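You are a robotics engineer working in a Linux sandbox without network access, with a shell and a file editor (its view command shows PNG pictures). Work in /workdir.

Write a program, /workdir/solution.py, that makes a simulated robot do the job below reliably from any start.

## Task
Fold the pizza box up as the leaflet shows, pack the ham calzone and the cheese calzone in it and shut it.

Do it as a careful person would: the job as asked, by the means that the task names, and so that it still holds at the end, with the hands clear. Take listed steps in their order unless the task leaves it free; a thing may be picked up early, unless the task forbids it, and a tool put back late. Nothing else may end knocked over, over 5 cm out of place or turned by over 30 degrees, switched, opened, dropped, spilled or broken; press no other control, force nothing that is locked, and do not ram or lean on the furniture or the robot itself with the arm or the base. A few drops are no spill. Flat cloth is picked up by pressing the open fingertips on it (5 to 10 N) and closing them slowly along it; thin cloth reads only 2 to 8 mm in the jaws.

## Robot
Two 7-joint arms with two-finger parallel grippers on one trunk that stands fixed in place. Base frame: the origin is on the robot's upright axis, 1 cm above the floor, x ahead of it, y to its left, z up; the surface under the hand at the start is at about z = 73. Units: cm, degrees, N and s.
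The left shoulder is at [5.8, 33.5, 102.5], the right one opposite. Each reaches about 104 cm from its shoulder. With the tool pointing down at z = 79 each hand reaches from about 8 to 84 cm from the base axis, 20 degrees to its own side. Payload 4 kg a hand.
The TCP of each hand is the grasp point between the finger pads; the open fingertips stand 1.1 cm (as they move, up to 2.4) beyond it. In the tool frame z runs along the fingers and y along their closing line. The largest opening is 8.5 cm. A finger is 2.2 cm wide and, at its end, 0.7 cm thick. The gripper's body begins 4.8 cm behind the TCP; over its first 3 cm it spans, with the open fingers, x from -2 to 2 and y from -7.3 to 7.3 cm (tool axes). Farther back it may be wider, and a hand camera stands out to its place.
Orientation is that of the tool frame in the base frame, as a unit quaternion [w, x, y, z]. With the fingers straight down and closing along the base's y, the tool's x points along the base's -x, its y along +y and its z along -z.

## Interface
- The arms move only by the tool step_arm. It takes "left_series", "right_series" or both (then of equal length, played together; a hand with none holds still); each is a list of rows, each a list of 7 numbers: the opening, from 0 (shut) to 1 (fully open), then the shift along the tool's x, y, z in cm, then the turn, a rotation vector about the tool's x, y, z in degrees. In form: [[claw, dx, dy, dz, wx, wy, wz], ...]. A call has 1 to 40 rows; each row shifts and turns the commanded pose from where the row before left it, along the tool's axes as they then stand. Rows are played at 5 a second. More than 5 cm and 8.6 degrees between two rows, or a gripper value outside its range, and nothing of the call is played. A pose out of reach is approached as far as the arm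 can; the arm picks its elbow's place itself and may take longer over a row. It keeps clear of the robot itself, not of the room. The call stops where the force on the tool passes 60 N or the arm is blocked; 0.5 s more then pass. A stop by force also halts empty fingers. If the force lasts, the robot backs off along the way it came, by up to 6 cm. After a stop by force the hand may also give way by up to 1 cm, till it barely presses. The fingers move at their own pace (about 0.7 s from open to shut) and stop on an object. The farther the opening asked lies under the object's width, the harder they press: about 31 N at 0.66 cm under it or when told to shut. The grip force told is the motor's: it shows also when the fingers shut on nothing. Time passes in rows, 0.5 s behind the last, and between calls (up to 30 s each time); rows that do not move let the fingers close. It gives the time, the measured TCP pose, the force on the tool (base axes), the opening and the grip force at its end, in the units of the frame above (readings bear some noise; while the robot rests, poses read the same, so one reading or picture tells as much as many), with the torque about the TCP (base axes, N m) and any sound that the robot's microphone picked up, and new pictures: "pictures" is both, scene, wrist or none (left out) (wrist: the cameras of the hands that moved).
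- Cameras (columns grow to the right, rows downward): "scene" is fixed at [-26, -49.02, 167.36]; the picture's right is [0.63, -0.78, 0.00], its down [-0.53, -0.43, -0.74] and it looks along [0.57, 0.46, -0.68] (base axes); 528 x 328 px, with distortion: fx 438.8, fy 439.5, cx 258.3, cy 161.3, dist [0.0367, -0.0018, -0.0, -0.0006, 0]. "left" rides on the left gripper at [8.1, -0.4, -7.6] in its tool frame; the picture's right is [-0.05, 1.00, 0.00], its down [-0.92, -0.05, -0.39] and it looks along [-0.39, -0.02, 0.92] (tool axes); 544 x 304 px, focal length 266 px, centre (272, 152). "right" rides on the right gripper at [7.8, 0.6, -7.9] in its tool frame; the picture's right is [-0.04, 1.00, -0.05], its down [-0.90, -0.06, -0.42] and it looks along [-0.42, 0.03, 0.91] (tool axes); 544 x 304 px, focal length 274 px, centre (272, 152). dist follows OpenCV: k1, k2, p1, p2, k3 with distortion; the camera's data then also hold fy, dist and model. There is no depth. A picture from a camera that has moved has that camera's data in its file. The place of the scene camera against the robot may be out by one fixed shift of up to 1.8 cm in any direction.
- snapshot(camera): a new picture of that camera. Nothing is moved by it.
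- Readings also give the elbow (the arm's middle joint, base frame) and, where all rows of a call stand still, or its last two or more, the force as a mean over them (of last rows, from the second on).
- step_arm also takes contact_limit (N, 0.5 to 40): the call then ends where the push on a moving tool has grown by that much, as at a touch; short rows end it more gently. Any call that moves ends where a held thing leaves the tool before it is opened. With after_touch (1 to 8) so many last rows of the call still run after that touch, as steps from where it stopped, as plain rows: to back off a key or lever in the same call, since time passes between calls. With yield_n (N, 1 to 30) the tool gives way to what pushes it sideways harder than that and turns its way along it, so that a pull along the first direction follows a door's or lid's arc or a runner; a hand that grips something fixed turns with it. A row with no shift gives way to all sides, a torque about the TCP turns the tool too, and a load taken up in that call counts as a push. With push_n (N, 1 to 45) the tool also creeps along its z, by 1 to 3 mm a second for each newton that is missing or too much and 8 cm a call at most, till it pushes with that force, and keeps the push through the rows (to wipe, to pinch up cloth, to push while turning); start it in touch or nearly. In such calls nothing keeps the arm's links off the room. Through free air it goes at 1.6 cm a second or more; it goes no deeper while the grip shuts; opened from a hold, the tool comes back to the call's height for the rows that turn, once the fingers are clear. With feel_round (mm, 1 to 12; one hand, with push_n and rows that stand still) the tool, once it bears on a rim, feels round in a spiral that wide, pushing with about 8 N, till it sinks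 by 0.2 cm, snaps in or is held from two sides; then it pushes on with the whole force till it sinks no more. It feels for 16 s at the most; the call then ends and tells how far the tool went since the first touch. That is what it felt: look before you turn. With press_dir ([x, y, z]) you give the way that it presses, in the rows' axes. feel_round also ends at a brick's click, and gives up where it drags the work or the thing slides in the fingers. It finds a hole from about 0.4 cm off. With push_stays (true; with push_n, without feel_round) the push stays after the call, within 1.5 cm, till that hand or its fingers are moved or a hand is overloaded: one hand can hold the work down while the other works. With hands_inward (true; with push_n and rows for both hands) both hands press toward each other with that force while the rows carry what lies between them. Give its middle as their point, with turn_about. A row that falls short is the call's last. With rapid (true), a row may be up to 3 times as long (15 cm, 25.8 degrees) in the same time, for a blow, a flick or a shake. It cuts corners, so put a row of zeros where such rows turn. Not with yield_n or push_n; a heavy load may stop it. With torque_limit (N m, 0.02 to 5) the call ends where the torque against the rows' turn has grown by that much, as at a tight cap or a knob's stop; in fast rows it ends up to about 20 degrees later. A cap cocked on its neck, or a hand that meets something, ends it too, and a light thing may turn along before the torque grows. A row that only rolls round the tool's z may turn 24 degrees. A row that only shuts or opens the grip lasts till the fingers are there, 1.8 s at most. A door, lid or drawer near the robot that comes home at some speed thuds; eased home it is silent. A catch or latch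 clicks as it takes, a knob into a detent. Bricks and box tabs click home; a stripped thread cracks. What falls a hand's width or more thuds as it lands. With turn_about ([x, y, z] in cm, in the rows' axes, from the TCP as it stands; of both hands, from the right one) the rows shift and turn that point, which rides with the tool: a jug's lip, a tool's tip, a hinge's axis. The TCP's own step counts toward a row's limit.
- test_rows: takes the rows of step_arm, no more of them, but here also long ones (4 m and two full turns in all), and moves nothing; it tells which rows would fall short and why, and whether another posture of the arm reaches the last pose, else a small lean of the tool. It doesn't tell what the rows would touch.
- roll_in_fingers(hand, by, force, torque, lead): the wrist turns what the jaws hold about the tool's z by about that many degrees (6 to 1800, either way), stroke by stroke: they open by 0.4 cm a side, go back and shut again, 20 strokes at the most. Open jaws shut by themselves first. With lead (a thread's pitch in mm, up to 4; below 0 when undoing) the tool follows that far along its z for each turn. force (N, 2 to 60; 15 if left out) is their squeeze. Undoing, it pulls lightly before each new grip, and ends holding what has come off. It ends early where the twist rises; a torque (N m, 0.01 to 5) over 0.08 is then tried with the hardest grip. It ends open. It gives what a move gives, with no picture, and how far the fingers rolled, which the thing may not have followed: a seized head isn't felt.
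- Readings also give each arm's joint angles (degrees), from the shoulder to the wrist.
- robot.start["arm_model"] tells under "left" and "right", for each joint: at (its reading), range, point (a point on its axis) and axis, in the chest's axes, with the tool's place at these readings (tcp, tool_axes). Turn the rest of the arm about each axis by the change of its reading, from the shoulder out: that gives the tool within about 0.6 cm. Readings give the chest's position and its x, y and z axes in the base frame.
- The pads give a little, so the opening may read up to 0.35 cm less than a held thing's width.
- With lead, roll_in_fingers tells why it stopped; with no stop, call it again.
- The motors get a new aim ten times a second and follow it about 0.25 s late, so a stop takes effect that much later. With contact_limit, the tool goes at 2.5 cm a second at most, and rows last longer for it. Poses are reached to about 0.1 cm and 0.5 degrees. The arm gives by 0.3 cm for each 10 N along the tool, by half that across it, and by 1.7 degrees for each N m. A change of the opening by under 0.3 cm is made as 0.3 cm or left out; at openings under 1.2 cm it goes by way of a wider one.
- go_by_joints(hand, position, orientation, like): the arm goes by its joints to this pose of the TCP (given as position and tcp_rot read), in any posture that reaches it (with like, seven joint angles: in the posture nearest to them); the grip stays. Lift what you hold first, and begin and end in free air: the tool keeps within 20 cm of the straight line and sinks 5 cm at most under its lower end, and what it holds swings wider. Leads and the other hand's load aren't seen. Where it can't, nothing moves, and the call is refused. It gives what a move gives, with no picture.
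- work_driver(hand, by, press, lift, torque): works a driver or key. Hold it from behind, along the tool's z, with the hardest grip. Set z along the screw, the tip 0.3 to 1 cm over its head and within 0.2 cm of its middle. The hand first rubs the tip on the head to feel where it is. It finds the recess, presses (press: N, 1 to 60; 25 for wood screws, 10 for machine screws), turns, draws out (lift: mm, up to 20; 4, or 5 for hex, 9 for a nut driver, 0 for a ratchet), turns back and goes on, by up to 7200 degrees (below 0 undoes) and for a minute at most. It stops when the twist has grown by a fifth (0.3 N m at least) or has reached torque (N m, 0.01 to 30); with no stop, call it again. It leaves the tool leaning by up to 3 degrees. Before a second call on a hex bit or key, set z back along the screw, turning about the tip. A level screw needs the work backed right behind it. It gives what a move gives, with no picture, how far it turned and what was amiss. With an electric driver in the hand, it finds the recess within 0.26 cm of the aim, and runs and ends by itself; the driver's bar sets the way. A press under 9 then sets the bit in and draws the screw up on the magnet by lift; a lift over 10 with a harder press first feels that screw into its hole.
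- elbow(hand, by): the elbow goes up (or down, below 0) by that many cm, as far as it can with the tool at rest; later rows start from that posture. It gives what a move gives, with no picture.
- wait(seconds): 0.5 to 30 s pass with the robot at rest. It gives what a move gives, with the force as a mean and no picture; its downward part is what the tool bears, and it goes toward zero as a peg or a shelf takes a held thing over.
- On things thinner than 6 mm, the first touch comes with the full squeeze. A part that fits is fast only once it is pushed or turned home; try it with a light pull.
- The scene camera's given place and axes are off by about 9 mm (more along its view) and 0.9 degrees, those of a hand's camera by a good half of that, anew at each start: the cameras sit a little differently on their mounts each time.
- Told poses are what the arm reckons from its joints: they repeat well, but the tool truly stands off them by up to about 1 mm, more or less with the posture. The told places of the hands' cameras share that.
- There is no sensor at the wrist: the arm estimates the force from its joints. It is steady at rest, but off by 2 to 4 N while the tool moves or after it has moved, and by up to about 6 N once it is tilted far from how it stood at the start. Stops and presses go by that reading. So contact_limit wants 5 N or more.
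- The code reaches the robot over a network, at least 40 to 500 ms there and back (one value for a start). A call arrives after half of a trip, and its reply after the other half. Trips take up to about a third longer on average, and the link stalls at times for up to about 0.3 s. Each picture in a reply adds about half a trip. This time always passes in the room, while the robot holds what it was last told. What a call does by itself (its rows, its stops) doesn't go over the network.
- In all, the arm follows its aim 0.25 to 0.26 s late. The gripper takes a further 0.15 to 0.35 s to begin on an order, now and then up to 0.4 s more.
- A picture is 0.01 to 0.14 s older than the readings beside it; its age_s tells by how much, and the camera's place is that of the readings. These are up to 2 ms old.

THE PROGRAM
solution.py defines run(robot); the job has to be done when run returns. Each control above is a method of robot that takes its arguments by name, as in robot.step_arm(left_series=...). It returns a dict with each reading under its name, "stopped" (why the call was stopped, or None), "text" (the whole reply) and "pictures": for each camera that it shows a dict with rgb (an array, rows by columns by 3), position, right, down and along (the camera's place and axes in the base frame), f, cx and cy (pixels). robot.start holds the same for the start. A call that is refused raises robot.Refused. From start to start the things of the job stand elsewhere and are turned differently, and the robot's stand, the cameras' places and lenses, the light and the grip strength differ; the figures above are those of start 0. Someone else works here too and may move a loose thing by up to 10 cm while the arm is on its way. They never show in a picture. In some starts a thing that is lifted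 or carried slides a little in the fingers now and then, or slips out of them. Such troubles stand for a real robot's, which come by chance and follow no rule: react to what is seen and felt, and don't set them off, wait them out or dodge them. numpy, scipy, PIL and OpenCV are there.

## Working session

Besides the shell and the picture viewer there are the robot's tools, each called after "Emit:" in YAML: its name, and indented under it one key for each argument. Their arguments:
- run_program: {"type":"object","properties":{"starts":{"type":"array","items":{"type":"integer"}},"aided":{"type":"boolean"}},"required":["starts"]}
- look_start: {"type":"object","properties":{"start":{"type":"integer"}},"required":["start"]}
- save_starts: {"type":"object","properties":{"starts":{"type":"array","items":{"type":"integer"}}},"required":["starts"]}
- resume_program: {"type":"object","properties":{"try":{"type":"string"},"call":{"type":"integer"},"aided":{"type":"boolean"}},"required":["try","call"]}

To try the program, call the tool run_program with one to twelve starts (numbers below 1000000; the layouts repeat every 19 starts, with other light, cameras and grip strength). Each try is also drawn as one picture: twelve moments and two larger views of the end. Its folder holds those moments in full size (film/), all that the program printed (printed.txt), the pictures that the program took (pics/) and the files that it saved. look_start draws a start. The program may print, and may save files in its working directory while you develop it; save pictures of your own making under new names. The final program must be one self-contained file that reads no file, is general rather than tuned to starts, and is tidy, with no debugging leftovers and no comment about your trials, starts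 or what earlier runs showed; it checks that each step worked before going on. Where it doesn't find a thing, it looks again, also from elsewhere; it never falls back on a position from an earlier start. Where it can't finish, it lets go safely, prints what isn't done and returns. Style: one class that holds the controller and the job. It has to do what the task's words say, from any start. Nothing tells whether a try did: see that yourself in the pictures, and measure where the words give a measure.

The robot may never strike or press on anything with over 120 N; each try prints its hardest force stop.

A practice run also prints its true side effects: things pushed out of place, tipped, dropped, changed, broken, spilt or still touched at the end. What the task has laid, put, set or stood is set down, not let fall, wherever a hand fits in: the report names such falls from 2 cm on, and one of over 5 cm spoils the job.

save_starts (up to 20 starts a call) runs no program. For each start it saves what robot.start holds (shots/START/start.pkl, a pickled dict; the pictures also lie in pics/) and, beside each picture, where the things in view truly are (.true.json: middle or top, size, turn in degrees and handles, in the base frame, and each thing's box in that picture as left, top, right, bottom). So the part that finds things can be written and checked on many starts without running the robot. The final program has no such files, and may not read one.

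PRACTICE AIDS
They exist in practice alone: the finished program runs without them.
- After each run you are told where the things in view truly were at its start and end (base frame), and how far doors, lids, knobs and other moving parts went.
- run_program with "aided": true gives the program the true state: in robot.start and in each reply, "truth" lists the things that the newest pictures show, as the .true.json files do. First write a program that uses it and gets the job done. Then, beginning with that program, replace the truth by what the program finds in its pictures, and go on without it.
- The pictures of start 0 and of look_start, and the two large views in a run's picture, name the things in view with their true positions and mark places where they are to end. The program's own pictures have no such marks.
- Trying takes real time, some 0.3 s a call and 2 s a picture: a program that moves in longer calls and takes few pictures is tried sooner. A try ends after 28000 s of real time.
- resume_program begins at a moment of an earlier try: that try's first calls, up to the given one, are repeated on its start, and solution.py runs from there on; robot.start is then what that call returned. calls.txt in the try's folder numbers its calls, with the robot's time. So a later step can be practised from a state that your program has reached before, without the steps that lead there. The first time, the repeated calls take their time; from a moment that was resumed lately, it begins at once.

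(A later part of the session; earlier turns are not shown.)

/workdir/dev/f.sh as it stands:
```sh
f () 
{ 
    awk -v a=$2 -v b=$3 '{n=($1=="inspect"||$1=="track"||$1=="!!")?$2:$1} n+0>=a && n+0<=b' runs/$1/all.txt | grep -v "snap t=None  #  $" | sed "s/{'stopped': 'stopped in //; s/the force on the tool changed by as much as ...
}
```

Emit:
run_program:
  starts: [93,95,96,98,100,102,103,105,106,107,108,110]
  aided: true

```text
start 93: the program ran to its end; ended at 1262 s after 469 calls; force stops 0; side effects: none; picture: runs/086_start93/film.png
truly, at the start (base frame, cm): pizza box middle [60.1, 19.5, 74.5], turned -79.0 degrees; ham calzone middle [63.5, -3.5, 76.6], turned 115.0 degrees; pizza box inside top [60.3, 19.6, 74.7], turned -79.0 degrees; cheese calzone middle [74.2, -4.0, 76.6], turned -37.0 degrees; baking board middle [68.7, -4.8, 74.9], turned -86.0 degrees; pizza box left front ear middle [48.5, 27.3, 74.5], turned to -0.0 degrees (shut 90.0, open 0.0); pizza box left side middle [58.3, 29.2, 74.5], turned to 0.0 degrees (shut 90.0, open 0.0); pizza box right front ear middle [52.1, 8.0, 74.5], turned to -0.0 degrees (shut 90.0, open 0.0); pizza box right side middle [62.0, 9.9, 74.5], turned to 0.0 degrees (shut 90.0, open 0.0); pizza box left back ear middle [67.9, 31.0, 74.5], turned to 0.0 degrees (shut 90.0, open 0.0); pizza box front wall middle [50.5, 17.7, 74.5], turned to -0.0 degrees (shut 90.0, open 0.0); pizza box wall top middle [48.0, 17.2, 74.5], turned to -0.0 degrees (shut 90.0, open 0.0); pizza box inner wall middle [45.6, 16.8, 74.5], turned to -0.0 degrees (shut 90.0, open 0.0); pizza box back wall middle [69.8, 21.4, 74.5], turned to -0.0 degrees (shut 90.0, open 0.0); pizza box right back ear middle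 [71.6, 11.7, 74.5], turned to 0.0 degrees (shut 90.0, open 0.0); pizza box left lid wing middle [77.6, 31.8, 74.5], turned to 0.0 degrees (shut 90.0, open 0.0)
truly, at the end (base frame, cm): pizza box middle [66.7, 29.0, 74.5], turned 164.0 degrees; ham calzone middle [63.2, 28.0, 76.0], turned -105.0 degrees; pizza box inside top [66.6, 28.8, 74.7], turned 164.0 degrees; cheese calzone middle [69.1, 27.1, 76.0], turned 71.0 degrees; pizza box lid flap middle [62.4, 14.5, 92.0], turned to 60.5 degrees (shut 90.0, open 0.0); pizza box right lid wing middle [56.2, 19.4, 85.0], turned to 84.3 degrees (shut 90.0, open 0.0); pizza box lid middle [62.9, 16.0, 84.1], turned to 25.0 degrees (shut 90.0, open 0.0); baking board middle [68.7, -4.8, 74.9], turned -86.0 degrees; pizza box left lid wing middle [70.6, 15.2, 84.9], turned to 74.1 degrees (shut 90.0, open 0.0); pizza box right back ear middle [59.6, 23.3, 76.7], turned to 85.7 degrees (shut 90.0, open 0.0); pizza box back wall middle [64.1, 20.1, 76.0], turned to 42.8 degrees (shut 90.0, open 0.0); pizza box right side middle [59.3, 31.1, 76.7], turned to 89.7 degrees (shut 90.0, open 0.0); pizza box left back ear middle [69.6, 20.3, 76.7], turned to 85.7 degrees (shut 90.0, open 0.0); pizza box wall top middle [68.7, 36.1, 78.8], turned to 93.0 degrees (shut 90.0, open 0.0); pizza box left side middle [74.1, 26.8, 76.7], turned to 89.4 degrees (shut 90.0, open 0.0); pizza box inner wall middle [68.6, 35.7, 76.7], turned to 86.1 degrees (shut 90.0, open 0.0)
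truly, parts that move: pizza box left front ear turns from 90 (shut) to 0 (open) degrees: -0 at the start, -78.9 to 150.2 on the way, 89.5 at the end; pizza box left side turns from 90 (shut) to 0 (open) degrees: 0 at the start, 0 to 161 on the way, 89.4 at the end; pizza box right front ear turns from 90 (shut) to 0 (open) degrees: -0 at the start, -75.4 to 155.4 on the way, 89.5 at the end; pizza box right side turns from 90 (shut) to 0 (open) degrees: 0 at the start, 0 to 159.8 on the way, 89.7 at the end; pizza box left back ear turns from 90 (shut) to 0 (open) degrees: 0 at the start, -78.9 to 154.4 on the way, 85.7 at the end; pizza box front wall turns from 90 (shut) to 0 (open) degrees: -0 at the start, -0 to 90.6 on the way, 89.3 at the end; pizza box wall top turns from 90 (shut) to 0 (open) degrees: -0 at the start, -0 to 98 on the way, 93 at the end; pizza box inner wall turns from 90 (shut) to 0 (open) degrees: -0 at the start, -0.3 to 110.2 on the way, 86.1 at the end

start 95: the program ran to its end; ended at 1150 s after 425 calls; force stops 0; side effects: none; picture: runs/086_start95/film.png
truly, at the start (base frame, cm): pizza box middle [42.9, 13.3, 73.2], turned -129.0 degrees; ham calzone middle [43.5, -13.1, 75.2], turned 135.0 degrees; pizza box inside top [43.0, 13.2, 73.3], turned -129.0 degrees; cheese calzone middle [32.9, -13.6, 75.2], turned 67.0 degrees; pizza box left side middle [49.1, 20.9, 73.2], turned to 0.0 degrees (shut 90.0, open 0.0); pizza box left back ear middle [56.6, 14.7, 73.2], turned to 0.0 degrees (shut 90.0, open 0.0); pizza box left front ear middle [41.3, 27.3, 73.2], turned to -0.0 degrees (shut 90.0, open 0.0); pizza box back wall middle [50.5, 7.1, 73.2], turned to -0.0 degrees (shut 90.0, open 0.0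); casserole middle [74.5, -41.7, 98.5], turned -94.0 degrees; pizza box front wall middle [35.2, 19.5, 73.2], turned to -0.0 degrees (shut 90.0, open 0.0); pizza box wall top middle [33.3, 21.1, 73.2], turned to 0.0 degrees (shut 90.0, open 0.0); pizza box left lid wing middle [63.5, 7.9, 73.2], turned to 0.0 degrees (shut 90.0, open 0.0); baking board middle [38.5, -12.9, 73.5], turned -96.0 degrees; pizza box inner wall middle [31.4, 22.7, 73.2], turned to 0.0 degrees (shut 90.0, open 0.0); pizza box right side middle [36.7, 5.7, 73.2], turned to 0.0 degrees (shut 90.0, open 0.0); pizza box lid middle [57.7, 1.2, 73.2], turned to 0.0 degrees (shut 90.0, open 0.0)
truly, at the end (base frame, cm): pizza box inside top [46.6, 7.6, 73.3], turned -99.0 degrees; pizza box back wall middle [54.2, 6.4, 75.3], turned to 87.0 degrees (shut 90.0, open 0.0); pizza box right lid wing middle [45.8, 0.4, 75.9], turned to 87.7 degrees (shut 90.0, open 0.0); pizza box right side middle [45.3, 0.1, 75.3], turned to 90.2 degrees (shut 90.0, open 0.0); pizza box wall top middle [39.2, 8.8, 77.4], turned to 94.1 degrees (shut 90.0, open 0.0); pizza box lid middle [47.2, 7.5, 77.5], turned to 92.4 degrees (shut 90.0, open 0.0); pizza box lid flap middle [40.0, 8.7, 75.9], turned to 86.9 degrees (shut 90.0, open 0.0); pizza box front wall middle [38.9, 8.8, 75.3], turned to 89.3 degrees (shut 90.0, open 0.0); pizza box inner wall middle [39.6, 8.7, 75.3], turned to 84.9 degrees (shut 90.0, open 0.0); box leaflet middle [83.1, 4.0, 86.3], turned -99.0 degrees; pizza box left lid wing middle [48.0, 14.7, 75.9], turned to 87.7 degrees (shut 90.0, open 0.0); pizza box left side middle [47.7, 15.2, 75.3], turned to 90.1 degrees (shut 90.0, open 0.0); baking board middle [38.5, -12.9, 73.5], turned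 -96.0 degrees; casserole middle [74.5, -41.7, 98.5], turned -94.0 degrees
truly, parts that move: pizza box left side turns from 90 (shut) to 0 (open) degrees: 0 at the start, 0 to 161.1 on the way, 90.1 at the end; pizza box left back ear turns from 90 (shut) to 0 (open) degrees: 0 at the start, -78.9 to 157.8 on the way, 89.3 at the end; pizza box left front ear turns from 90 (shut) to 0 (open) degrees: -0 at the start, -78.9 to 156.1 on the way, 89.5 at the end; pizza box back wall turns from 90 (shut) to 0 (open) degrees: -0 at the start, -0.1 to 90.6 on the way, 87 at the end; pizza box front wall turns from 90 (shut) to 0 (open) degrees: -0 at the start, -0 to 90.6 on the way, 89.3 at the end; pizza box wall top turns from 90 (shut) to 0 (open) degrees: 0 at the start, -1.3 to 98.1 on the way, 94.1 at the end; pizza box left lid wing turns from 90 (shut) to 0 (open) degrees: 0 at the start, 0 to 159.1 on the way, 87.7 at the end; pizza box inner wall turns from 90 (shut) to 0 (open) degrees: 0 at the start, -1.2 to 103.9 on the way, 84.9 at the end

start 96: the program ran to its end; ended at 1163 s after 446 calls; force stops 0; side effects: none; picture: runs/086_start96/film.png
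truly, at the start (base frame, cm): pizza box middle [63.3, 31.0, 73.4], turned -72.0 degrees; ham calzone middle [56.0, 1.9, 75.5], turned -35.0 degrees; pizza box inside top [63.4, 31.1, 73.5], turned -72.0 degrees; cheese calzone middle [64.3, 7.3, 75.5], turned 64.0 degrees; baking board middle [61.3, 4.3, 73.8], turned -79.0 degrees; pizza box left front ear middle [50.7, 37.3, 73.4], turned to -0.0 degrees (shut 90.0, open 0.0); pizza box front wall middle [53.9, 28.0, 73.4], turned to -0.0 degrees (shut 90.0, open 0.0); pizza box wall top middle [51.5, 27.3, 73.4], turned to 0.0 degrees (shut 90.0, open 0.0); pizza box left side middle [60.3, 40.4, 73.4], turned to 0.0 degrees (shut 90.0, open 0.0); pizza box inner wall middle [49.2, 26.6, 73.4], turned to 0.0 degrees (shut 90.0, open 0.0); pizza box right front ear middle [56.7, 18.6, 73.4], turned to -0.0 degrees (shut 90.0, open 0.0); pizza box left back ear middle [69.6, 43.3, 73.4], turned to 0.0 degrees (shut 90.0, open 0.0); pizza box right side middle [66.2, 21.6, 73.4], turned to 0.0 degrees (shut 90.0, open 0.0); pizza box back wall middle [72.6, 34.0, 73.4], turned to -0.0 degrees (shut 90.0, open 0.0); pizza box right back ear middle [75.5, 24.6, 73.4], turned to 0.0 degrees (shut 90.0, open 0.0); pizza box left lid wing middle [79.1, 45.3, 73.4], turned to 0.0 degrees (shut 90.0, open 0.0)
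truly, at the end (base frame, cm): pizza box inside top [58.4, 30.0, 73.5], turned 156.0 degrees; pizza box wall top middle [61.4, 36.9, 77.7], turned to 94.8 degrees (shut 90.0, open 0.0); pizza box lid middle [58.1, 29.5, 77.8], turned to 92.2 degrees (shut 90.0, open 0.0); pizza box lid flap middle [61.0, 36.1, 76.2], turned to 87.0 degrees (shut 90.0, open 0.0); pizza box inner wall middle [61.2, 36.5, 75.5], turned to 84.2 degrees (shut 90.0, open 0.0); pizza box front wall middle [61.5, 37.2, 75.6], turned to 89.4 degrees (shut 90.0, open 0.0); baking board middle [61.3, 4.3, 73.8], turned -79.0 degrees; pizza box right side middle [51.4, 33.2, 75.6], turned to 89.8 degrees (shut 90.0, open 0.0); pizza box left lid wing middle [64.9, 26.8, 76.2], turned to 87.7 degrees (shut 90.0, open 0.0); pizza box left side middle [65.4, 27.1, 75.6], turned to 90.5 degrees (shut 90.0, open 0.0); pizza box back wall middle [55.3, 23.0, 75.6], turned to 87.0 degrees (shut 90.0, open 0.0)
truly, parts that move: pizza box left front ear turns from 90 (shut) to 0 (open) degrees: -0 at the start, -78.6 to 149.2 on the way, 89.6 at the end; pizza box front wall turns from 90 (shut) to 0 (open) degrees: -0 at the start, -0 to 90.6 on the way, 89.4 at the end; pizza box wall top turns from 90 (shut) to 0 (open) degrees: 0 at the start, -0.2 to 98.1 on the way, 94.8 at the end; pizza box left side turns from 90 (shut) to 0 (open) degrees: 0 at the start, 0 to 160.8 on the way, 90.5 at the end; pizza box inner wall turns from 90 (shut) to 0 (open) degrees: 0 at the start, -0.1 to 111.3 on the way, 84.2 at the end; pizza box right front ear turns from 90 (shut) to 0 (open) degrees: -0 at the start, -71.4 to 153 on the way, 89.5 at the end; pizza box left back ear turns from 90 (shut) to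 0 (open) degrees: 0 at the start, -78.6 to 157 on the way, 89.4 at the end; pizza box right side turns from 90 (shut) to 0 (open) degrees: 0 at the start, 0 to 158.7 on the way, 89.8 at the end

start 98: the program ran to its end; ended at 1252 s after 431 calls; force stops 0; side effects: none; picture: runs/086_start98/film.png
truly, at the start (base frame, cm): pizza box middle [55.8, 29.1, 73.8], turned -25.0 degrees; ham calzone middle [76.3, 6.2, 75.9], turned -60.0 degrees; pizza box inside top [55.8, 29.2, 74.0], turned -25.0 degrees; cheese calzone middle [83.7, 8.6, 75.9], turned -70.0 degrees; pizza box left back ear middle [50.9, 42.0, 73.8], turned to 0.0 degrees (shut 90.0, open 0.0); pizza box left side middle [46.8, 33.2, 73.8], turned to 0.0 degrees (shut 90.0, open 0.0); pizza box left lid wing middle [55.8, 50.4, 73.8], turned to 0.0 degrees (shut 90.0, open 0.0); pizza box back wall middle [59.9, 38.0, 73.8], turned to -0.0 degrees (shut 90.0, open 0.0); pizza box lid middle [63.7, 46.5, 73.8], turned to 0.0 degrees (shut 90.0, open 0.0); pizza box left front ear middle [42.7, 24.0, 73.8], turned to -0.0 degrees (shut 90.0, open 0.0); pizza box front wall middle [51.7, 20.1, 73.8], turned to -0.0 degrees (shut 90.0, open 0.0); pizza box lid flap middle [67.4, 54.5, 73.8], turned to 0.0 degrees (shut 90.0, open 0.0); pizza box right back ear middle [68.7, 33.9, 73.8], turned to 0.0 degrees (shut 90.0, open 0.0); pizza box wall top middle [50.6, 17.9, 73.8], turned to 0.0 degrees (shut 90.0, open 0.0); pizza box right lid wing middle [71.9, 43.0, 73.8], turned to 0.0 degrees (shut 90.0, open 0.0); pizza box right side middle [64.7, 25.0, 73.8], turned to 0.0 degrees (shut 90.0, open 0.0)
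truly, at the end (base frame, cm): pizza box inside top [55.8, 22.1, 74.0], turned 164.0 degrees; pizza box lid middle [55.6, 21.5, 78.3], turned to 91.8 degrees (shut 90.0, open 0.0); pizza box wall top middle [57.8, 29.3, 78.1], turned to 94.0 degrees (shut 90.0, open 0.0); pizza box right lid wing middle [48.8, 23.8, 76.7], turned to 89.5 degrees (shut 90.0, open 0.0); pizza box lid flap middle [57.6, 28.5, 76.8], turned to 87.3 degrees (shut 90.0, open 0.0); pizza box right side middle [48.4, 24.3, 76.0], turned to 89.7 degrees (shut 90.0, open 0.0); pizza box inner wall middle [57.7, 28.9, 76.0], turned to 85.0 degrees (shut 90.0, open 0.0); pizza box front wall middle [57.9, 29.6, 76.0], turned to 89.3 degrees (shut 90.0, open 0.0); pizza box right back ear middle [48.8, 16.6, 76.0], turned to 89.3 degrees (shut 90.0, open 0.0); pizza box left lid wing middle [62.7, 19.9, 76.7], turned to 88.2 degrees (shut 90.0, open 0.0); pizza box back wall middle [53.7, 14.7, 76.0], turned to 86.9 degrees (shut 90.0, open 0.0); pizza box left side middle [63.2, 20.2, 76.0], turned to 90.1 degrees (shut 90.0, open 0.0); baking board middle [81.5, 7.6, 74.2], turned -70.0 degrees
truly, parts that move: pizza box left back ear turns from 90 (shut) to 0 (open) degrees: 0 at the start, -61.6 to 158 on the way, 89.3 at the end; pizza box left side turns from 90 (shut) to 0 (open) degrees: 0 at the start, 0 to 156.1 on the way, 90.1 at the end; pizza box left lid wing turns from 90 (shut) to 0 (open) degrees: 0 at the start, 0 to 158.9 on the way, 88.2 at the end; pizza box back wall turns from 90 (shut) to 0 (open) degrees: -0 at the start, -0.1 to 90.6 on the way, 86.9 at the end; pizza box lid turns from 90 (shut) to 0 (open) degrees: 0 at the start, -24 to 91.8 on the way, 91.8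 at the end; pizza box left front ear turns from 90 (shut) to 0 (open) degrees: -0 at the start, -61.7 to 151.7 on the way, 89.5 at the end; pizza box front wall turns from 90 (shut) to 0 (open) degrees: -0 at the start, -0 to 90.6 on the way, 89.3 at the end; pizza box lid flap turns from 90 (shut) to 0 (open) degrees: 0 at the start, 0 to 101.2 on the way, 87.3 at the end

start 100: the program ran to its end; ended at 1146 s after 403 calls; force stops 0; side effects: none; picture: runs/086_start100/film.png
truly, at the start (base frame, cm): pizza box middle [57.9, 16.2, 74.8], turned 1.0 degrees; ham calzone middle [57.4, -10.8, 76.9], turned 21.0 degrees; pizza box inside top [57.9, 16.4, 75.0], turned 1.0 degrees; cheese calzone middle [68.7, -9.7, 76.9], turned 48.0 degrees; pizza box left side middle [48.0, 16.0, 74.8], turned to 0.0 degrees (shut 90.0, open 0.0); pizza box left back ear middle [47.9, 25.8, 74.8], turned to 0.0 degrees (shut 90.0, open 0.0); pizza box left front ear middle [48.3, 6.0, 74.8], turned to -0.0 degrees (shut 90.0, open 0.0); pizza box back wall middle [57.6, 26.1, 74.8], turned to -0.0 degrees (shut 90.0, open 0.0); pizza box left lid wing middle [48.6, 35.5, 74.8], turned to 0.0 degrees (shut 90.0, open 0.0); baking board middle [63.3, -11.8, 75.2], turned -88.0 degrees; pizza box front wall middle [58.1, 6.4, 74.8], turned to -0.0 degrees (shut 90.0, open 0.0); pizza box lid middle [57.4, 35.4, 74.8], turned to 0.0 degrees (shut 90.0, open 0.0); pizza box wall top middle [58.1, 3.9, 74.8], turned to 0.0 degrees (shut 90.0, open 0.0); pizza box inner wall middle [58.2, 1.5, 74.8], turned to 0.0 degrees (shut 90.0, open 0.0); pizza box right side middle [67.7, 16.5, 74.8], turned to 0.0 degrees (shut 90.0, open 0.0); pizza box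 right back ear middle [67.4, 26.2, 74.8], turned to 0.0 degrees (shut 90.0, open 0.0)
truly, at the end (base frame, cm): pizza box middle [62.3, 9.4, 74.8], turned 12.0 degrees; pizza box inside top [62.3, 9.5, 75.0], turned 12.0 degrees; baking board middle [63.3, -11.8, 75.2], turned -88.0 degrees; pizza box lid middle [62.2, 10.1, 79.2], turned to 92.2 degrees (shut 90.0, open 0.0); pizza box left side middle [54.8, 7.8, 77.0], turned to 89.9 degrees (shut 90.0, open 0.0); pizza box left lid wing middle [55.1, 8.3, 77.6], turned to 88.0 degrees (shut 90.0, open 0.0); pizza box wall top middle [63.8, 2.2, 79.1], turned to 94.5 degrees (shut 90.0, open 0.0); pizza box front wall middle [63.9, 1.8, 77.0], turned to 89.3 degrees (shut 90.0, open 0.0); pizza box lid flap middle [63.6, 3.0, 77.6], turned to 87.0 degrees (shut 90.0, open 0.0); pizza box inner wall middle [63.7, 2.5, 76.9], turned to 84.5 degrees (shut 90.0, open 0.0); pizza box right lid wing middle [69.3, 11.2, 77.6], turned to 90.0 degrees (shut 90.0, open 0.0); pizza box back wall middle [60.7, 17.0, 77.0], turned to 87.0 degrees (shut 90.0, open 0.0); pizza box right side middle [69.8, 10.9, 77.0], turned to 90.1 degrees (shut 90.0, open 0.0); box leaflet middle [99.6, -2.7, 87.9], turned -85.0 degrees
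truly, parts that move: pizza box left side turns from 90 (shut) to 0 (open) degrees: 0 at the start, 0 to 160.5 on the way, 89.9 at the end; pizza box left back ear turns from 90 (shut) to 0 (open) degrees: 0 at the start, -77.7 to 154.4 on the way, 89.3 at the end; pizza box left front ear turns from 90 (shut) to 0 (open) degrees: -0 at the start, -77.7 to 153.3 on the way, 89.5 at the end; pizza box back wall turns from 90 (shut) to 0 (open) degrees: -0 at the start, -0.1 to 90.6 on the way, 87 at the end; pizza box left lid wing turns from 90 (shut) to 0 (open) degrees: 0 at the start, 0 to 159 on the way, 88 at the end; pizza box front wall turns from 90 (shut) to 0 (open) degrees: -0 at the start, -0 to 90.6 on the way, 89.3 at the end; pizza box lid turns from 90 (shut) to 0 (open) degrees: 0 at the start, -11.4 to 92.2 on the way, 92.2 at the end; pizza box wall top turns from 90 (shut) to 0 (open) degrees: 0 at the start, 0 to 98.1 on the way, 94.5 at the end

start 102: the program ran to its end; ended at 1174 s after 432 calls; force stops 0; side effects: none; picture: runs/086_start102/film.png
truly, at the start (base frame, cm): pizza box middle [39.6, 21.5, 73.2], turned 8.0 degrees; ham calzone middle [32.0, -9.4, 75.3], turned 131.0 degrees; pizza box inside top [39.5, 21.7, 73.4], turned 8.0 degrees; cheese calzone middle [38.2, -5.9, 75.3], turned -63.0 degrees; pizza box right lid wing middle [45.7, 41.9, 73.2], turned to 0.0 degrees (shut 90.0, open 0.0); pizza box right back ear middle [47.9, 32.5, 73.2], turned to 0.0 degrees (shut 90.0, open 0.0); baking board middle [35.6, -6.9, 73.5], turned -93.0 degrees; pizza box lid middle [36.9, 40.4, 73.2], turned to 0.0 degrees (shut 90.0, open 0.0); pizza box lid flap middle [35.7, 49.2, 73.2], turned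 to 0.0 degrees (shut 90.0, open 0.0); pizza box back wall middle [38.2, 31.2, 73.2], turned to -0.0 degrees (shut 90.0, open 0.0); pizza box inner wall middle [41.6, 6.9, 73.2], turned to 0.0 degrees (shut 90.0, open 0.0); pizza box wall top middle [41.3, 9.3, 73.2], turned to 0.0 degrees (shut 90.0, open 0.0); pizza box right side middle [49.3, 22.8, 73.2], turned to 0.0 degrees (shut 90.0, open 0.0); pizza box left front ear middle [31.2, 10.2, 73.2], turned to -0.0 degrees (shut 90.0, open 0.0); pizza box left lid wing middle [28.2, 39.5, 73.2], turned to 0.0 degrees (shut 90.0, open 0.0); pizza box front wall middle [40.9, 11.8, 73.2], turned to -0.0 degrees (shut 90.0, open 0.0)
truly, at the end (base frame, cm): pizza box inside top [42.9, 16.1, 73.4], turned 27.0 degrees; baking board middle [35.6, -6.9, 73.5], turned -93.0 degrees; pizza box lid middle [42.7, 16.5, 77.5], turned to 92.9 degrees (shut 90.0, open 0.0); pizza box left side middle [36.2, 12.4, 75.4], turned to 89.8 degrees (shut 90.0, open 0.0); pizza box left lid wing middle [36.4, 13.0, 75.9], turned to 89.2 degrees (shut 90.0, open 0.0); pizza box wall top middle [46.4, 9.4, 77.5], turned to 94.9 degrees (shut 90.0, open 0.0); pizza box right lid wing middle [49.3, 19.6, 75.9], turned to 87.5 degrees (shut 90.0, open 0.0); pizza box back wall middle [39.4, 22.8, 75.4], turned to 87.0 degrees (shut 90.0, open 0.0); pizza box lid flap middle [46.0, 10.1, 75.8], turned to 86.5 degrees (shut 90.0, open 0.0); pizza box right side middle [49.8, 19.4, 75.4], turned to 89.8 degrees (shut 90.0, open 0.0); pizza box inner wall middle [46.2, 9.7, 75.4], turned to 84.1 degrees (shut 90.0, open 0.0); pizza box front wall middle [46.5, 9.1, 75.4], turned to 89.3 degrees (shut 90.0, open 0.0); box leaflet middle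 [74.4, 22.2, 86.3], turned -96.0 degrees
truly, parts that move: pizza box right lid wing turns from 90 (shut) to 0 (open) degrees: 0 at the start, 0 to 157.3 on the way, 87.5 at the end; pizza box right back ear turns from 90 (shut) to 0 (open) degrees: 0 at the start, -78.9 to 153.7 on the way, 89.3 at the end; pizza box lid turns from 90 (shut) to 0 (open) degrees: 0 at the start, -6.3 to 92.9 on the way, 92.9 at the end; pizza box lid flap turns from 90 (shut) to 0 (open) degrees: 0 at the start, 0 to 107.5 on the way, 86.5 at the end; pizza box back wall turns from 90 (shut) to 0 (open) degrees: -0 at the start, -0.1 to 90.6 on the way, 87 at the end; pizza box inner wall turns from 90 (shut) to 0 (open) degrees: 0 at the start, -1.2 to 105.4 on the way, 84.1 at the end; pizza box wall top turns from 90 (shut) to 0 (open) degrees: 0 at the start, 0 to 98 on the way, 94.9 at the end; pizza box right side turns from 90 (shut) to 0 (open) degrees: 0 at the start, 0 to 161 on the way, 89.8 at the end

start 103: the program ran to its end; ended at 1089 s after 403 calls; force stops 0; side effects: none; picture: runs/086_start103/film.png
truly, at the start (base frame, cm): pizza box middle [40.5, 12.3, 74.8], turned -89.0 degrees; ham calzone middle [53.9, -9.2, 77.0], turned 110.0 degrees; pizza box inside top [40.7, 12.3, 75.0], turned -89.0 degrees; cheese calzone middle [43.9, -10.2, 77.0], turned -165.0 degrees; pizza box left back ear middle [50.2, 22.2, 74.8], turned to 0.0 degrees (shut 90.0, open 0.0); pizza box back wall middle [50.4, 12.4, 74.8], turned to -0.0 degrees (shut 90.0, open 0.0); pizza box left lid wing middle [59.8, 21.4, 74.8], turned to 0.0 degrees (shut 90.0, open 0.0); pizza box left side middle [40.4, 22.1, 74.8], turned to 0.0 degrees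 (shut 90.0, open 0.0); baking board middle [49.1, -10.7, 75.2], turned -89.0 degrees; pizza box lid middle [59.7, 12.6, 74.8], turned to -0.0 degrees (shut 90.0, open 0.0); pizza box right back ear middle [50.4, 2.7, 74.8], turned to 0.0 degrees (shut 90.0, open 0.0); pizza box right lid wing middle [60.1, 3.7, 74.8], turned to 0.0 degrees (shut 90.0, open 0.0); pizza box lid flap middle [68.5, 12.7, 74.8], turned to 0.0 degrees (shut 90.0, open 0.0); pizza box left front ear middle [30.4, 22.0, 74.8], turned to -0.0 degrees (shut 90.0, open 0.0); pizza box right side middle [40.7, 2.5, 74.8], turned to 0.0 degrees (shut 90.0, open 0.0); pizza box front wall middle [30.7, 12.2, 74.8], turned to -0.0 degrees (shut 90.0, open 0.0)
truly, at the end (base frame, cm): pizza box middle [53.1, 11.9, 74.8], turned 41.0 degrees; pizza box inside top [53.0, 12.1, 75.0], turned 41.0 degrees; pizza box wall top middle [57.9, 6.4, 79.1], turned to 94.9 degrees (shut 90.0, open 0.0); pizza box lid middle [52.6, 12.5, 79.2], turned to 92.4 degrees (shut 90.0, open 0.0); pizza box left lid wing middle [47.4, 7.5, 77.6], turned to 89.7 degrees (shut 90.0, open 0.0); pizza box lid flap middle [57.4, 7.0, 77.6], turned to 86.9 degrees (shut 90.0, open 0.0); pizza box left side middle [47.3, 6.9, 77.0], turned to 89.8 degrees (shut 90.0, open 0.0); pizza box inner wall middle [57.6, 6.7, 77.0], turned to 84.1 degrees (shut 90.0, open 0.0); pizza box front wall middle [58.1, 6.1, 77.0], turned to 89.3 degrees (shut 90.0, open 0.0); pizza box left back ear middle [44.3, 14.1, 77.0], turned to 89.3 degrees (shut 90.0, open 0.0); pizza box right lid wing middle [58.2, 17.0, 77.6], turned to 90.0 degrees (shut 90.0, open 0.0); pizza box back wall middle [48.0, 17.8, 77.0], turned to 87.0 degrees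 (shut 90.0, open 0.0); pizza box right side middle [58.9, 16.9, 77.0], turned to 90.2 degrees (shut 90.0, open 0.0); baking board middle [49.1, -10.7, 75.2], turned -89.0 degrees
truly, parts that move: pizza box left back ear turns from 90 (shut) to 0 (open) degrees: 0 at the start, -47.2 to 159.1 on the way, 89.3 at the end; pizza box back wall turns from 90 (shut) to 0 (open) degrees: -0 at the start, -0.1 to 90.6 on the way, 87 at the end; pizza box left lid wing turns from 90 (shut) to 0 (open) degrees: 0 at the start, 0 to 162.7 on the way, 89.7 at the end; pizza box left side turns from 90 (shut) to 0 (open) degrees: 0 at the start, 0 to 150.1 on the way, 89.8 at the end; pizza box lid turns from 90 (shut) to 0 (open) degrees: -0 at the start, -14.9 to 92.4 on the way, 92.4 at the end; pizza box right back ear turns from 90 (shut) to 0 (open) degrees: 0 at the start, -75.5 to 157.1 on the way, 89.3 at the end; pizza box right lid wing turns from 90 (shut) to 0 (open) degrees: 0 at the start, 0 to 162.8 on the way, 90 at the end; pizza box lid flap turns from 90 (shut) to 0 (open) degrees: 0 at the start, 0 to 104.5 on the way, 86.9 at the end

start 105: the program ran to its end; ended at 1128 s after 417 calls; force stops 0; side effects: none; picture: runs/086_start105/film.png
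truly, at the start (base frame, cm): pizza box middle [50.1, 11.2, 73.7], turned -59.0 degrees; ham calzone middle [65.9, -8.0, 75.9], turned -34.0 degrees; pizza box inside top [50.3, 11.3, 73.8], turned -59.0 degrees; cheese calzone middle [74.9, -9.9, 75.9], turned 115.0 degrees; pizza box right front ear middle [46.6, -2.4, 73.7], turned to -0.0 degrees (shut 90.0, open 0.0); pizza box right side middle [55.2, 2.8, 73.7], turned to 0.0 degrees (shut 90.0, open 0.0); baking board middle [70.2, -9.9, 74.1], turned -98.0 degrees; pizza box left side middle [45.1, 19.6, 73.7], turned to 0.0 degrees (shut 90.0, open 0.0); pizza box left back ear middle [53.4, 24.6, 73.7], turned to 0.0 degrees (shut 90.0, open 0.0); pizza box back wall middle [58.5, 16.3, 73.7], turned to -0.0 degrees (shut 90.0, open 0.0); pizza box wall top middle [39.6, 4.8, 73.7], turned to -0.0 degrees (shut 90.0, open 0.0); pizza box front wall middle [41.7, 6.1, 73.7], turned to -0.0 degrees (shut 90.0, open 0.0); pizza box inner wall middle [37.5, 3.6, 73.7], turned to -0.0 degrees (shut 90.0, open 0.0); pizza box left lid wing middle [62.2, 28.8, 73.7], turned to 0.0 degrees (shut 90.0, open 0.0); pizza box left front ear middle [36.5, 14.4, 73.7], turned to -0.0 degrees (shut 90.0, open 0.0); pizza box lid middle [66.5, 21.1, 73.7], turned to 0.0 degrees (shut 90.0, open 0.0)
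truly, at the end (base frame, cm): pizza box middle [50.9, 6.2, 73.7], turned 171.0 degrees; ham calzone middle [54.1, 5.3, 75.1], turned -100.0 degrees; pizza box inside top [50.9, 6.1, 73.8], turned 171.0 degrees; cheese calzone middle [48.2, 6.0, 75.1], turned 82.0 degrees; pizza box lid flap middle [48.3, -9.6, 91.1], turned to 56.1 degrees (shut 90.0, open 0.0); pizza box right lid wing middle [41.4, -4.9, 84.1], turned to 76.7 degrees (shut 90.0, open 0.0); pizza box lid middle [48.7, -7.4, 83.1], turned to 20.3 degrees (shut 90.0, open 0.0); pizza box left lid wing middle [56.0, -7.2, 84.1], turned to 90.5 degrees (shut 90.0, open 0.0); pizza box right back ear middle [44.5, -0.4, 75.8], turned to 85.6 degrees (shut 90.0, open 0.0); pizza box back wall middle [49.4, -2.9, 75.2], turned to 44.2 degrees (shut 90.0, open 0.0); pizza box left back ear middle [54.8, -2.0, 75.8], turned to 86.5 degrees (shut 90.0, open 0.0); pizza box right side middle [43.3, 7.4, 75.8], turned to 89.5 degrees (shut 90.0, open 0.0); pizza box wall top middle [52.1, 13.5, 78.0], turned to 93.9 degrees (shut 90.0, open 0.0); pizza box left side middle [58.4, 5.0, 75.8], turned to 90.2 degrees (shut 90.0, open 0.0); pizza box inner wall middle [52.0, 13.1, 75.8], turned to 85.2 degrees (shut 90.0, open 0.0); pizza box front wall middle [52.1, 13.8, 75.8], turned to 89.3 degrees (shut 90.0, open 0.0)
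truly, parts that move: pizza box right front ear turns from 90 (shut) to 0 (open) degrees: -0 at the start, -77.8 to 152.2 on the way, 89.5 at the end; pizza box right side turns from 90 (shut) to 0 (open) degrees: 0 at the start, 0 to 160.6 on the way, 89.5 at the end; pizza box left side turns from 90 (shut) to 0 (open) degrees: 0 at the start, 0 to 161.4 on the way, 90.2 at the end; pizza box left back ear turns from 90 (shut) to 0 (open) degrees: 0 at the start, -78.9 to 158.7 on the way, 86.5 at the end; pizza box back wall turns from 90 (shut) to 0 (open) degrees: -0 at the start, -0.1 to 90.8 on the way, 44.2 at the end; pizza box wall top turns from 90 (shut) to 0 (open) degrees: -0 at the start, -1.5 to 97.6 on the way, 93.9 at the end; pizza box front wall turns from 90 (shut) to 0 (open) degrees: -0 at the start, -0 to 90.6 on the way, 89.3 at the end; pizza box inner wall turns from 90 (shut) to 0 (open) degrees: -0 at the start, -1.1 to 109.8 on the way, 85.2 at the end

start 106: the program ran to its end; ended at 1133 s after 429 calls; force stops 0; side effects: none; picture: runs/086_start106/film.png
truly, at the start (base frame, cm): pizza box middle [55.8, 26.3, 73.3], turned -97.0 degrees; ham calzone middle [54.7, 5.8, 75.4], turned -32.0 degrees; pizza box inside top [56.0, 26.3, 73.5], turned -97.0 degrees; cheese calzone middle [62.5, 2.2, 75.4], turned -91.0 degrees; pizza box left front ear middle [47.0, 37.2, 73.3], turned to -0.0 degrees (shut 90.0, open 0.0); baking board middle [57.7, 4.9, 73.7], turned 88.0 degrees; pizza box left side middle [57.0, 36.1, 73.3], turned to 0.0 degrees (shut 90.0, open 0.0); pizza box front wall middle [46.1, 27.5, 73.3], turned to -0.0 degrees (shut 90.0, open 0.0); pizza box wall top middle [43.6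, 27.8, 73.3], turned to -0.0 degrees (shut 90.0, open 0.0); pizza box inner wall middle [41.2, 28.1, 73.3], turned to -0.0 degrees (shut 90.0, open 0.0); pizza box left back ear middle [66.7, 34.9, 73.3], turned to 0.0 degrees (shut 90.0, open 0.0); pizza box back wall middle [65.6, 25.2, 73.3], turned to -0.0 degrees (shut 90.0, open 0.0); pizza box right front ear middle [44.7, 17.8, 73.3], turned to -0.0 degrees (shut 90.0, open 0.0); pizza box right side middle [54.7, 16.6, 73.3], turned to 0.0 degrees (shut 90.0, open 0.0); pizza box right back ear middle [64.4, 15.4, 73.3], turned to 0.0 degrees (shut 90.0, open 0.0); pizza box left lid wing middle [76.2, 32.8, 73.3], turned to 0.0 degrees (shut 90.0, open 0.0)
truly, at the end (base frame, cm): pizza box inside top [57.2, 30.9, 73.5], turned 165.0 degrees; pizza box lid middle [57.0, 30.4, 77.7], turned to 92.4 degrees (shut 90.0, open 0.0); pizza box wall top middle [59.2, 38.1, 77.6], turned to 93.8 degrees (shut 90.0, open 0.0); pizza box lid flap middle [58.9, 37.3, 76.1], turned to 86.9 degrees (shut 90.0, open 0.0); pizza box right side middle [49.8, 33.1, 75.5], turned to 89.8 degrees (shut 90.0, open 0.0); pizza box inner wall middle [59.1, 37.8, 75.5], turned to 85.2 degrees (shut 90.0, open 0.0); pizza box front wall middle [59.2, 38.5, 75.5], turned to 89.3 degrees (shut 90.0, open 0.0); pizza box left lid wing middle [64.1, 28.7, 76.1], turned to 88.8 degrees (shut 90.0, open 0.0); pizza box back wall middle [55.2, 23.6, 75.5], turned to 87.0 degrees (shut 90.0, open 0.0); pizza box left side middle [64.6, 29.0, 75.5], turned to 89.7 degrees (shut 90.0, open 0.0); baking board middle [57.7, 4.9, 73.7], turned 88.0 degrees
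truly, parts that move: pizza box left front ear turns from 90 (shut) to 0 (open) degrees: -0 at the start, -78.9 to 149 on the way, 89.5 at the end; pizza box left side turns from 90 (shut) to 0 (open) degrees: 0 at the start, 0 to 160.9 on the way, 89.7 at the end; pizza box front wall turns from 90 (shut) to 0 (open) degrees: -0 at the start, -0 to 90.7 on the way, 89.3 at the end; pizza box wall top turns from 90 (shut) to 0 (open) degrees: -0 at the start, -0 to 97.9 on the way, 93.8 at the end; pizza box inner wall turns from 90 (shut) to 0 (open) degrees: -0 at the start, -0.5 to 110.9 on the way, 85.2 at the end; pizza box left back ear turns from 90 (shut) to 0 (open) degrees: 0 at the start, -78.8 to 146 on the way, 89.3 at the end; pizza box back wall turns from 90 (shut) to 0 (open) degrees: -0 at the start, -0.2 to 90.6 on the way, 87 at the end; pizza box right front ear turns from 90 (shut) to 0 (open) degrees: -0 at the start, -75.8 to 160.6 on the way, 89.5 at the end

start 107: the program ran to its end; ended at 1108 s after 427 calls; force stops 0; side effects: none; picture: runs/086_start107/film.png
truly, at the start (base frame, cm): pizza box middle [54.7, 13.1, 75.1], turned -98.0 degrees; ham calzone middle [65.6, -7.0, 77.2], turned 45.0 degrees; pizza box inside top [54.9, 13.1, 75.2], turned -98.0 degrees; cheese calzone middle [74.1, -13.3, 77.2], turned -152.0 degrees; pizza box left front ear middle [46.1, 24.2, 75.1], turned to -0.0 degrees (shut 90.0, open 0.0); pizza box left side middle [56.1, 22.8, 75.1], turned to 0.0 degrees (shut 90.0, open 0.0); pizza box front wall middle [45.0, 14.5, 75.1], turned to -0.0 degrees (shut 90.0, open 0.0); baking board middle [71.0, -10.7, 75.4], turned -113.0 degrees; pizza box wall top middle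 [42.5, 14.8, 75.1], turned to -0.0 degrees (shut 90.0, open 0.0); pizza box inner wall middle [40.1, 15.1, 75.1], turned to -0.0 degrees (shut 90.0, open 0.0); pizza box right side middle [53.4, 3.4, 75.1], turned to 0.0 degrees (shut 90.0, open 0.0); pizza box left back ear middle [65.7, 21.5, 75.1], turned to 0.0 degrees (shut 90.0, open 0.0); pizza box right front ear middle [43.5, 4.8, 75.1], turned to -0.0 degrees (shut 90.0, open 0.0); pizza box right back ear middle [63.1, 2.1, 75.1], turned to 0.0 degrees (shut 90.0, open 0.0); pizza box back wall middle [64.5, 11.8, 75.1], turned to -0.0 degrees (shut 90.0, open 0.0); pizza box right lid wing middle [72.7, 1.7, 75.1], turned to 0.0 degrees (shut 90.0, open 0.0)
truly, at the end (base frame, cm): pizza box inside top [54.4, 6.8, 75.2], turned 152.0 degrees; pizza box lid middle [54.2, 6.4, 79.4], turned to 92.4 degrees (shut 90.0, open 0.0); pizza box wall top middle [58.0, 13.5, 79.3], turned to 94.3 degrees (shut 90.0, open 0.0); pizza box right lid wing middle [47.9, 10.1, 77.8], turned to 87.5 degrees (shut 90.0, open 0.0); pizza box right side middle [47.8, 10.6, 77.2], turned to 89.8 degrees (shut 90.0, open 0.0); pizza box lid flap middle [57.6, 12.7, 77.8], turned to 86.8 degrees (shut 90.0, open 0.0); pizza box inner wall middle [57.8, 13.1, 77.2], turned to 84.7 degrees (shut 90.0, open 0.0); pizza box front wall middle [58.2, 13.8, 77.2], turned to 89.3 degrees (shut 90.0, open 0.0); pizza box back wall middle [50.8, 0.2, 77.2], turned to 87.0 degrees (shut 90.0, open 0.0); pizza box left lid wing middle [60.7, 3.2, 77.8], turned to 89.4 degrees (shut 90.0, open 0.0); pizza box left side middle [61.2, 3.4, 77.2], turned to 89.9 degrees (shut 90.0, open 0.0); baking board middle [71.0, -10.7, 75.4], turned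 -113.0 degrees
truly, parts that move: pizza box left front ear turns from 90 (shut) to 0 (open) degrees: -0 at the start, -78.9 to 156.2 on the way, 89.5 at the end; pizza box left side turns from 90 (shut) to 0 (open) degrees: 0 at the start, 0 to 161.1 on the way, 89.9 at the end; pizza box front wall turns from 90 (shut) to 0 (open) degrees: -0 at the start, -0 to 90.6 on the way, 89.3 at the end; pizza box wall top turns from 90 (shut) to 0 (open) degrees: -0 at the start, -0 to 98.1 on the way, 94.3 at the end; pizza box inner wall turns from 90 (shut) to 0 (open) degrees: -0 at the start, -2.7 to 110.2 on the way, 84.7 at the end; pizza box right side turns from 90 (shut) to 0 (open) degrees: 0 at the start, 0 to 160.6 on the way, 89.8 at the end; pizza box left back ear turns from 90 (shut) to 0 (open) degrees: 0 at the start, -78.9 to 155.9 on the way, 89.3 at the end; pizza box right front ear turns from 90 (shut) to 0 (open) degrees: -0 at the start, -78 to 154.7 on the way, 89.5 at the end

start 108: the program ran to its end; ended at 1086 s after 413 calls; force stops 0; side effects: none; picture: runs/086_start108/film.png
truly, at the start (base frame, cm): pizza box middle [56.8, 14.8, 73.4], turned -101.0 degrees; ham calzone middle [70.0, -11.2, 75.5], turned 156.0 degrees; pizza box inside top [56.9, 14.8, 73.6], turned -101.0 degrees; cheese calzone middle [81.3, -9.4, 75.5], turned -67.0 degrees; pizza box left front ear middle [48.9, 26.4, 73.4], turned to -0.0 degrees (shut 90.0, open 0.0); pizza box front wall middle [47.1, 16.7, 73.4], turned to -0.0 degrees (shut 90.0, open 0.0); pizza box wall top middle [44.7, 17.2, 73.4], turned to -0.0 degrees (shut 90.0, open 0.0); pizza box inner wall middle [42.3, 17.7, 73.4], turned to -0.0 degrees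 (shut 90.0, open 0.0); pizza box left side middle [58.7, 24.4, 73.4], turned to 0.0 degrees (shut 90.0, open 0.0); pizza box right front ear middle [45.0, 7.2, 73.4], turned to -0.0 degrees (shut 90.0, open 0.0); baking board middle [75.4, -11.7, 73.8], turned 98.0 degrees; pizza box right side middle [54.8, 5.2, 73.4], turned to 0.0 degrees (shut 90.0, open 0.0); pizza box left back ear middle [68.3, 22.5, 73.4], turned to 0.0 degrees (shut 90.0, open 0.0); pizza box back wall middle [66.4, 12.9, 73.4], turned to -0.0 degrees (shut 90.0, open 0.0); pizza box right back ear middle [64.4, 3.3, 73.4], turned to 0.0 degrees (shut 90.0, open 0.0); pizza box right lid wing middle [74.0, 2.3, 73.4], turned to 0.0 degrees (shut 90.0, open 0.0)
truly, at the end (base frame, cm): pizza box inside top [55.3, 5.6, 73.6], turned 127.0 degrees; pizza box back wall middle [49.2, 1.0, 75.6], turned to 86.9 degrees (shut 90.0, open 0.0); pizza box left back ear middle [52.7, -2.9, 75.6], turned to 89.3 degrees (shut 90.0, open 0.0); pizza box lid middle [54.9, 5.3, 77.9], turned to 92.1 degrees (shut 90.0, open 0.0); pizza box wall top middle [61.3, 10.2, 77.7], turned to 93.8 degrees (shut 90.0, open 0.0); pizza box lid flap middle [60.6, 9.7, 76.3], turned to 87.1 degrees (shut 90.0, open 0.0); pizza box right side middle [50.8, 11.8, 75.6], turned to 89.9 degrees (shut 90.0, open 0.0); pizza box inner wall middle [61.0, 9.9, 75.6], turned to 85.2 degrees (shut 90.0, open 0.0); pizza box front wall middle [61.6, 10.4, 75.6], turned to 89.3 degrees (shut 90.0, open 0.0); pizza box left lid wing middle [59.5, -0.3, 76.2], turned to 89.8 degrees (shut 90.0, open 0.0); pizza box left side middle [60.1, -0.4, 75.6], turned to 90.1 degrees (shut 90.0, open 0.0); baking board middle [75.4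, -11.7, 73.8], turned 98.0 degrees
truly, parts that move: pizza box left front ear turns from 90 (shut) to 0 (open) degrees: -0 at the start, -78.8 to 154.3 on the way, 89.5 at the end; pizza box front wall turns from 90 (shut) to 0 (open) degrees: -0 at the start, -0 to 90.6 on the way, 89.3 at the end; pizza box wall top turns from 90 (shut) to 0 (open) degrees: -0 at the start, -0.1 to 97.8 on the way, 93.8 at the end; pizza box inner wall turns from 90 (shut) to 0 (open) degrees: -0 at the start, -1.3 to 100.7 on the way, 85.2 at the end; pizza box left side turns from 90 (shut) to 0 (open) degrees: 0 at the start, 0 to 160.9 on the way, 90.1 at the end; pizza box right front ear turns from 90 (shut) to 0 (open) degrees: -0 at the start, -78.7 to 152 on the way, 89.5 at the end; pizza box right side turns from 90 (shut) to 0 (open) degrees: 0 at the start, 0 to 160.8 on the way, 89.9 at the end; pizza box left back ear turns from 90 (shut) to 0 (open) degrees: 0 at the start, -78.7 to 155.6 on the way, 89.3 at the end

start 110: the program ran to its end; ended at 1345 s after 448 calls; force stops 0; side effects: none; picture: runs/086_start110/film.png
truly, at the start (base frame, cm): pizza box middle [61.4, 24.6, 73.4], turned -48.0 degrees; ham calzone middle [75.0, 2.5, 75.5], turned 154.0 degrees; pizza box inside top [61.5, 24.7, 73.5], turned -48.0 degrees; cheese calzone middle [82.5, 7.9, 75.5], turned -48.0 degrees; pizza box left side middle [54.9, 32.0, 73.4], turned to 0.0 degrees (shut 90.0, open 0.0); pizza box left back ear middle [62.2, 38.4, 73.4], turned to 0.0 degrees (shut 90.0, open 0.0); pizza box left front ear middle [47.4, 25.3, 73.4], turned to -0.0 degrees (shut 90.0, open 0.0); pizza box left lid wing middle [70.0, 44.1, 73.4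], turned to 0.0 degrees (shut 90.0, open 0.0); pizza box back wall middle [68.7, 31.1, 73.4], turned to -0.0 degrees (shut 90.0, open 0.0); pizza box inner wall middle [50.3, 14.8, 73.4], turned to -0.0 degrees (shut 90.0, open 0.0); pizza box right front ear middle [60.4, 10.6, 73.4], turned to -0.0 degrees (shut 90.0, open 0.0); pizza box front wall middle [54.0, 18.1, 73.4], turned to -0.0 degrees (shut 90.0, open 0.0); pizza box lid middle [75.7, 37.3, 73.4], turned to 0.0 degrees (shut 90.0, open 0.0); pizza box wall top middle [52.2, 16.4, 73.4], turned to -0.0 degrees (shut 90.0, open 0.0); pizza box right side middle [67.9, 17.3, 73.4], turned to 0.0 degrees (shut 90.0, open 0.0); pizza box right back ear middle [75.2, 23.8, 73.4], turned to 0.0 degrees (shut 90.0, open 0.0)
truly, at the end (base frame, cm): pizza box inside top [64.4, 23.9, 73.5], turned 94.0 degrees; pizza box lid middle [63.9, 23.9, 77.7], turned to 92.9 degrees (shut 90.0, open 0.0); pizza box wall top middle [71.9, 24.4, 77.7], turned to 94.5 degrees (shut 90.0, open 0.0); pizza box left lid wing middle [64.6, 16.7, 76.1], turned to 87.5 degrees (shut 90.0, open 0.0); pizza box left side middle [65.1, 16.3, 75.6], turned to 89.8 degrees (shut 90.0, open 0.0); pizza box back wall middle [56.8, 23.5, 75.6], turned to 87.0 degrees (shut 90.0, open 0.0); pizza box lid flap middle [71.1, 24.4, 76.0], turned to 86.5 degrees (shut 90.0, open 0.0); pizza box inner wall middle [71.5, 24.4, 75.5], turned to 84.6 degrees (shut 90.0, open 0.0); pizza box right lid wing middle [63.7, 31.2, 76.1], turned to 87.5 degrees (shut 90.0, open 0.0); pizza box front wall middle [72.3, 24.4, 75.6], turned to 89.4 degrees (shut 90.0, open 0.0); pizza box right side middle [64.1, 31.6, 75.6], turned to 89.7 degrees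 (shut 90.0, open 0.0); baking board middle [79.5, 4.6, 73.7], turned 96.0 degrees
truly, parts that move: pizza box left side turns from 90 (shut) to 0 (open) degrees: 0 at the start, 0 to 161 on the way, 89.8 at the end; pizza box left back ear turns from 90 (shut) to 0 (open) degrees: 0 at the start, -78.9 to 154.1 on the way, 89.3 at the end; pizza box left front ear turns from 90 (shut) to 0 (open) degrees: -0 at the start, -78.9 to 150.3 on the way, 89.5 at the end; pizza box left lid wing turns from 90 (shut) to 0 (open) degrees: 0 at the start, 0 to 157.7 on the way, 87.5 at the end; pizza box back wall turns from 90 (shut) to 0 (open) degrees: -0 at the start, -0.2 to 90.6 on the way, 87 at the end; pizza box inner wall turns from 90 (shut) to 0 (open) degrees: -0 at the start, -5 to 105.1 on the way, 84.6 at the end; pizza box right front ear turns from 90 (shut) to 0 (open) degrees: -0 at the start, -74.5 to 152.3 on the way, 89.5 at the end; pizza box front wall turns from 90 (shut) to 0 (open) degrees: -0 at the start, -0 to 90.7 on the way, 89.4 at the end
```

```bash
cd /workdir; for r in runs/086_*; do echo "== ${r#runs/} $(tail -n1 $r/log.txt | cut -c1-60)"; grep -E '^!!|REFUSED' $r/log.txt | grep -v "out of reach < fold perform perform take_places" | cut -c1-150; done; . dev/f.sh; grep -A9 -m1 shut_lid runs/086_start93/log.txt | cut -c1-150;  grep -A6 -m1 shut_lid runs/086_start105/log.txt | cut -c1-150
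```

```text
== 086_start100 DONE 403 1145.1 BW=89/87 LID=93/92 FL=90/87
== 086_start102 DONE 432 1173.4 BW=102/87 LID=81/93 FL=90/86
!! 296 the box is not where it was < perform perform track_box track_box
== 086_start103 DONE 403 1089.1 BW=99/87 LID=83/92 FL=55/87
!! 36 the work is out of reach < perform perform take_places
== 086_start105 
!! 388 something is in the left hand's way < perform perform shut_lid stroke
!! 395 the box is not where it was < perform perform track_box track_box
!! 401 the box is not where it was < perform perform track_box track_box
!! 407 the box is not where it was < perform perform track_box track_box
!! 413 the box is not where it was < perform perform track_box track_box
== 086_start106 DONE 429 1132.6 BW=102/87 LID=80/92 FL=90/87
!! 36 the work is out of reach < perform perform take_places
== 086_start107 DONE 427 1108.2 BW=98/87 LID=83/92 FL=54/87
== 086_start108 DONE 413 1086.0 BW=98/87 LID=83/92 FL=57/87
== 086_start110 DONE 448 1344.0 BW=99/87 LID=84/93 FL=56/86
!! 36 the work is out of reach < perform perform take_places
== 086_start93 
!! 412 something is in the left hand's way < perform perform shut_lid stroke
!! 423 something is in the left hand's way < perform perform shut_lid stroke
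!! 434 something is in the left hand's way < perform perform shut_lid stroke
!! 449 something is in the left hand's way < perform perform shut_lid stroke
!! 464 something is in the left hand's way < perform perform shut_lid stroke
== 086_start95 DONE 425 1150.1 BW=103/87 LID=80/92 FL=90/87
== 086_start96 DONE 446 1162.8 LID=85/92 FL=60/87
== 086_start98 DONE 431 1251.7 BW=102/87 LID=80/92 FL=90/87
405 shut_lid  l c2.3 lean 1 
411 step t=1077.0 l[-2.1 -4.8 12.1] F[0 0 0] w7.04 g0  # BW=91 LID=42 LW=78 piz[ 63.1  22.8  74.5 152.    0. ] ham[  60.    23.4   76.  -117.     0. ]
!! 412 something is in the left hand's way < perform perform shut_lid stroke
  inspect 417 0.84 err[0.1 0.1 0.1] LID=23/20
417 shut_lid  l c2.6 lean 1 
422 step t=1116.0 l[-2.  -5.2 11.5] F[0 2 1] w7.08 g1  # BW=91 LID=43 piz[ 64.4  24.9  74.5 154.    0. ] ham[  61.1   25.1   76.  -115.     0. ] che[6
!! 423 something is in the left hand's way < perform perform shut_lid stroke
  inspect 428 0.82 err[ 0.1  0.1 -0.1] LID=23/21
428 shut_lid  l c3.3 lean 1 
433 step t=1154.1 l[-2.1 -5.  11.7] F[-1  1  0] w7.0 g1  # BW=91 LID=44 LW=76 piz[ 65.6  27.1  74.5 155.    0. ] ham[  62.1   26.9   76.  -113.     0.
381 shut_lid  l c1.3 lean 1 
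387 step t=1068.6 l[-2.  -4.4 12.3] F[1 0 0] w7.08 g0  # BW=91 LID=43 RW=77 piz[ 50.6   4.9  73.7 170.    0. ] ham[  53.7    3.9   75.1 -101.     0. ]
!! 388 something is in the left hand's way < perform perform shut_lid stroke
  inspect 393 0.68 err[-0.1  2.7 -0.2] LID=25/20
393 shut_lid  l c1.0 lean 1 
  track 395 0.55 moved[0. 0. 0.] err[-0.1  2.7 -0.2]
!! 395 the box is not where it was < perform perform track_box track_box
```

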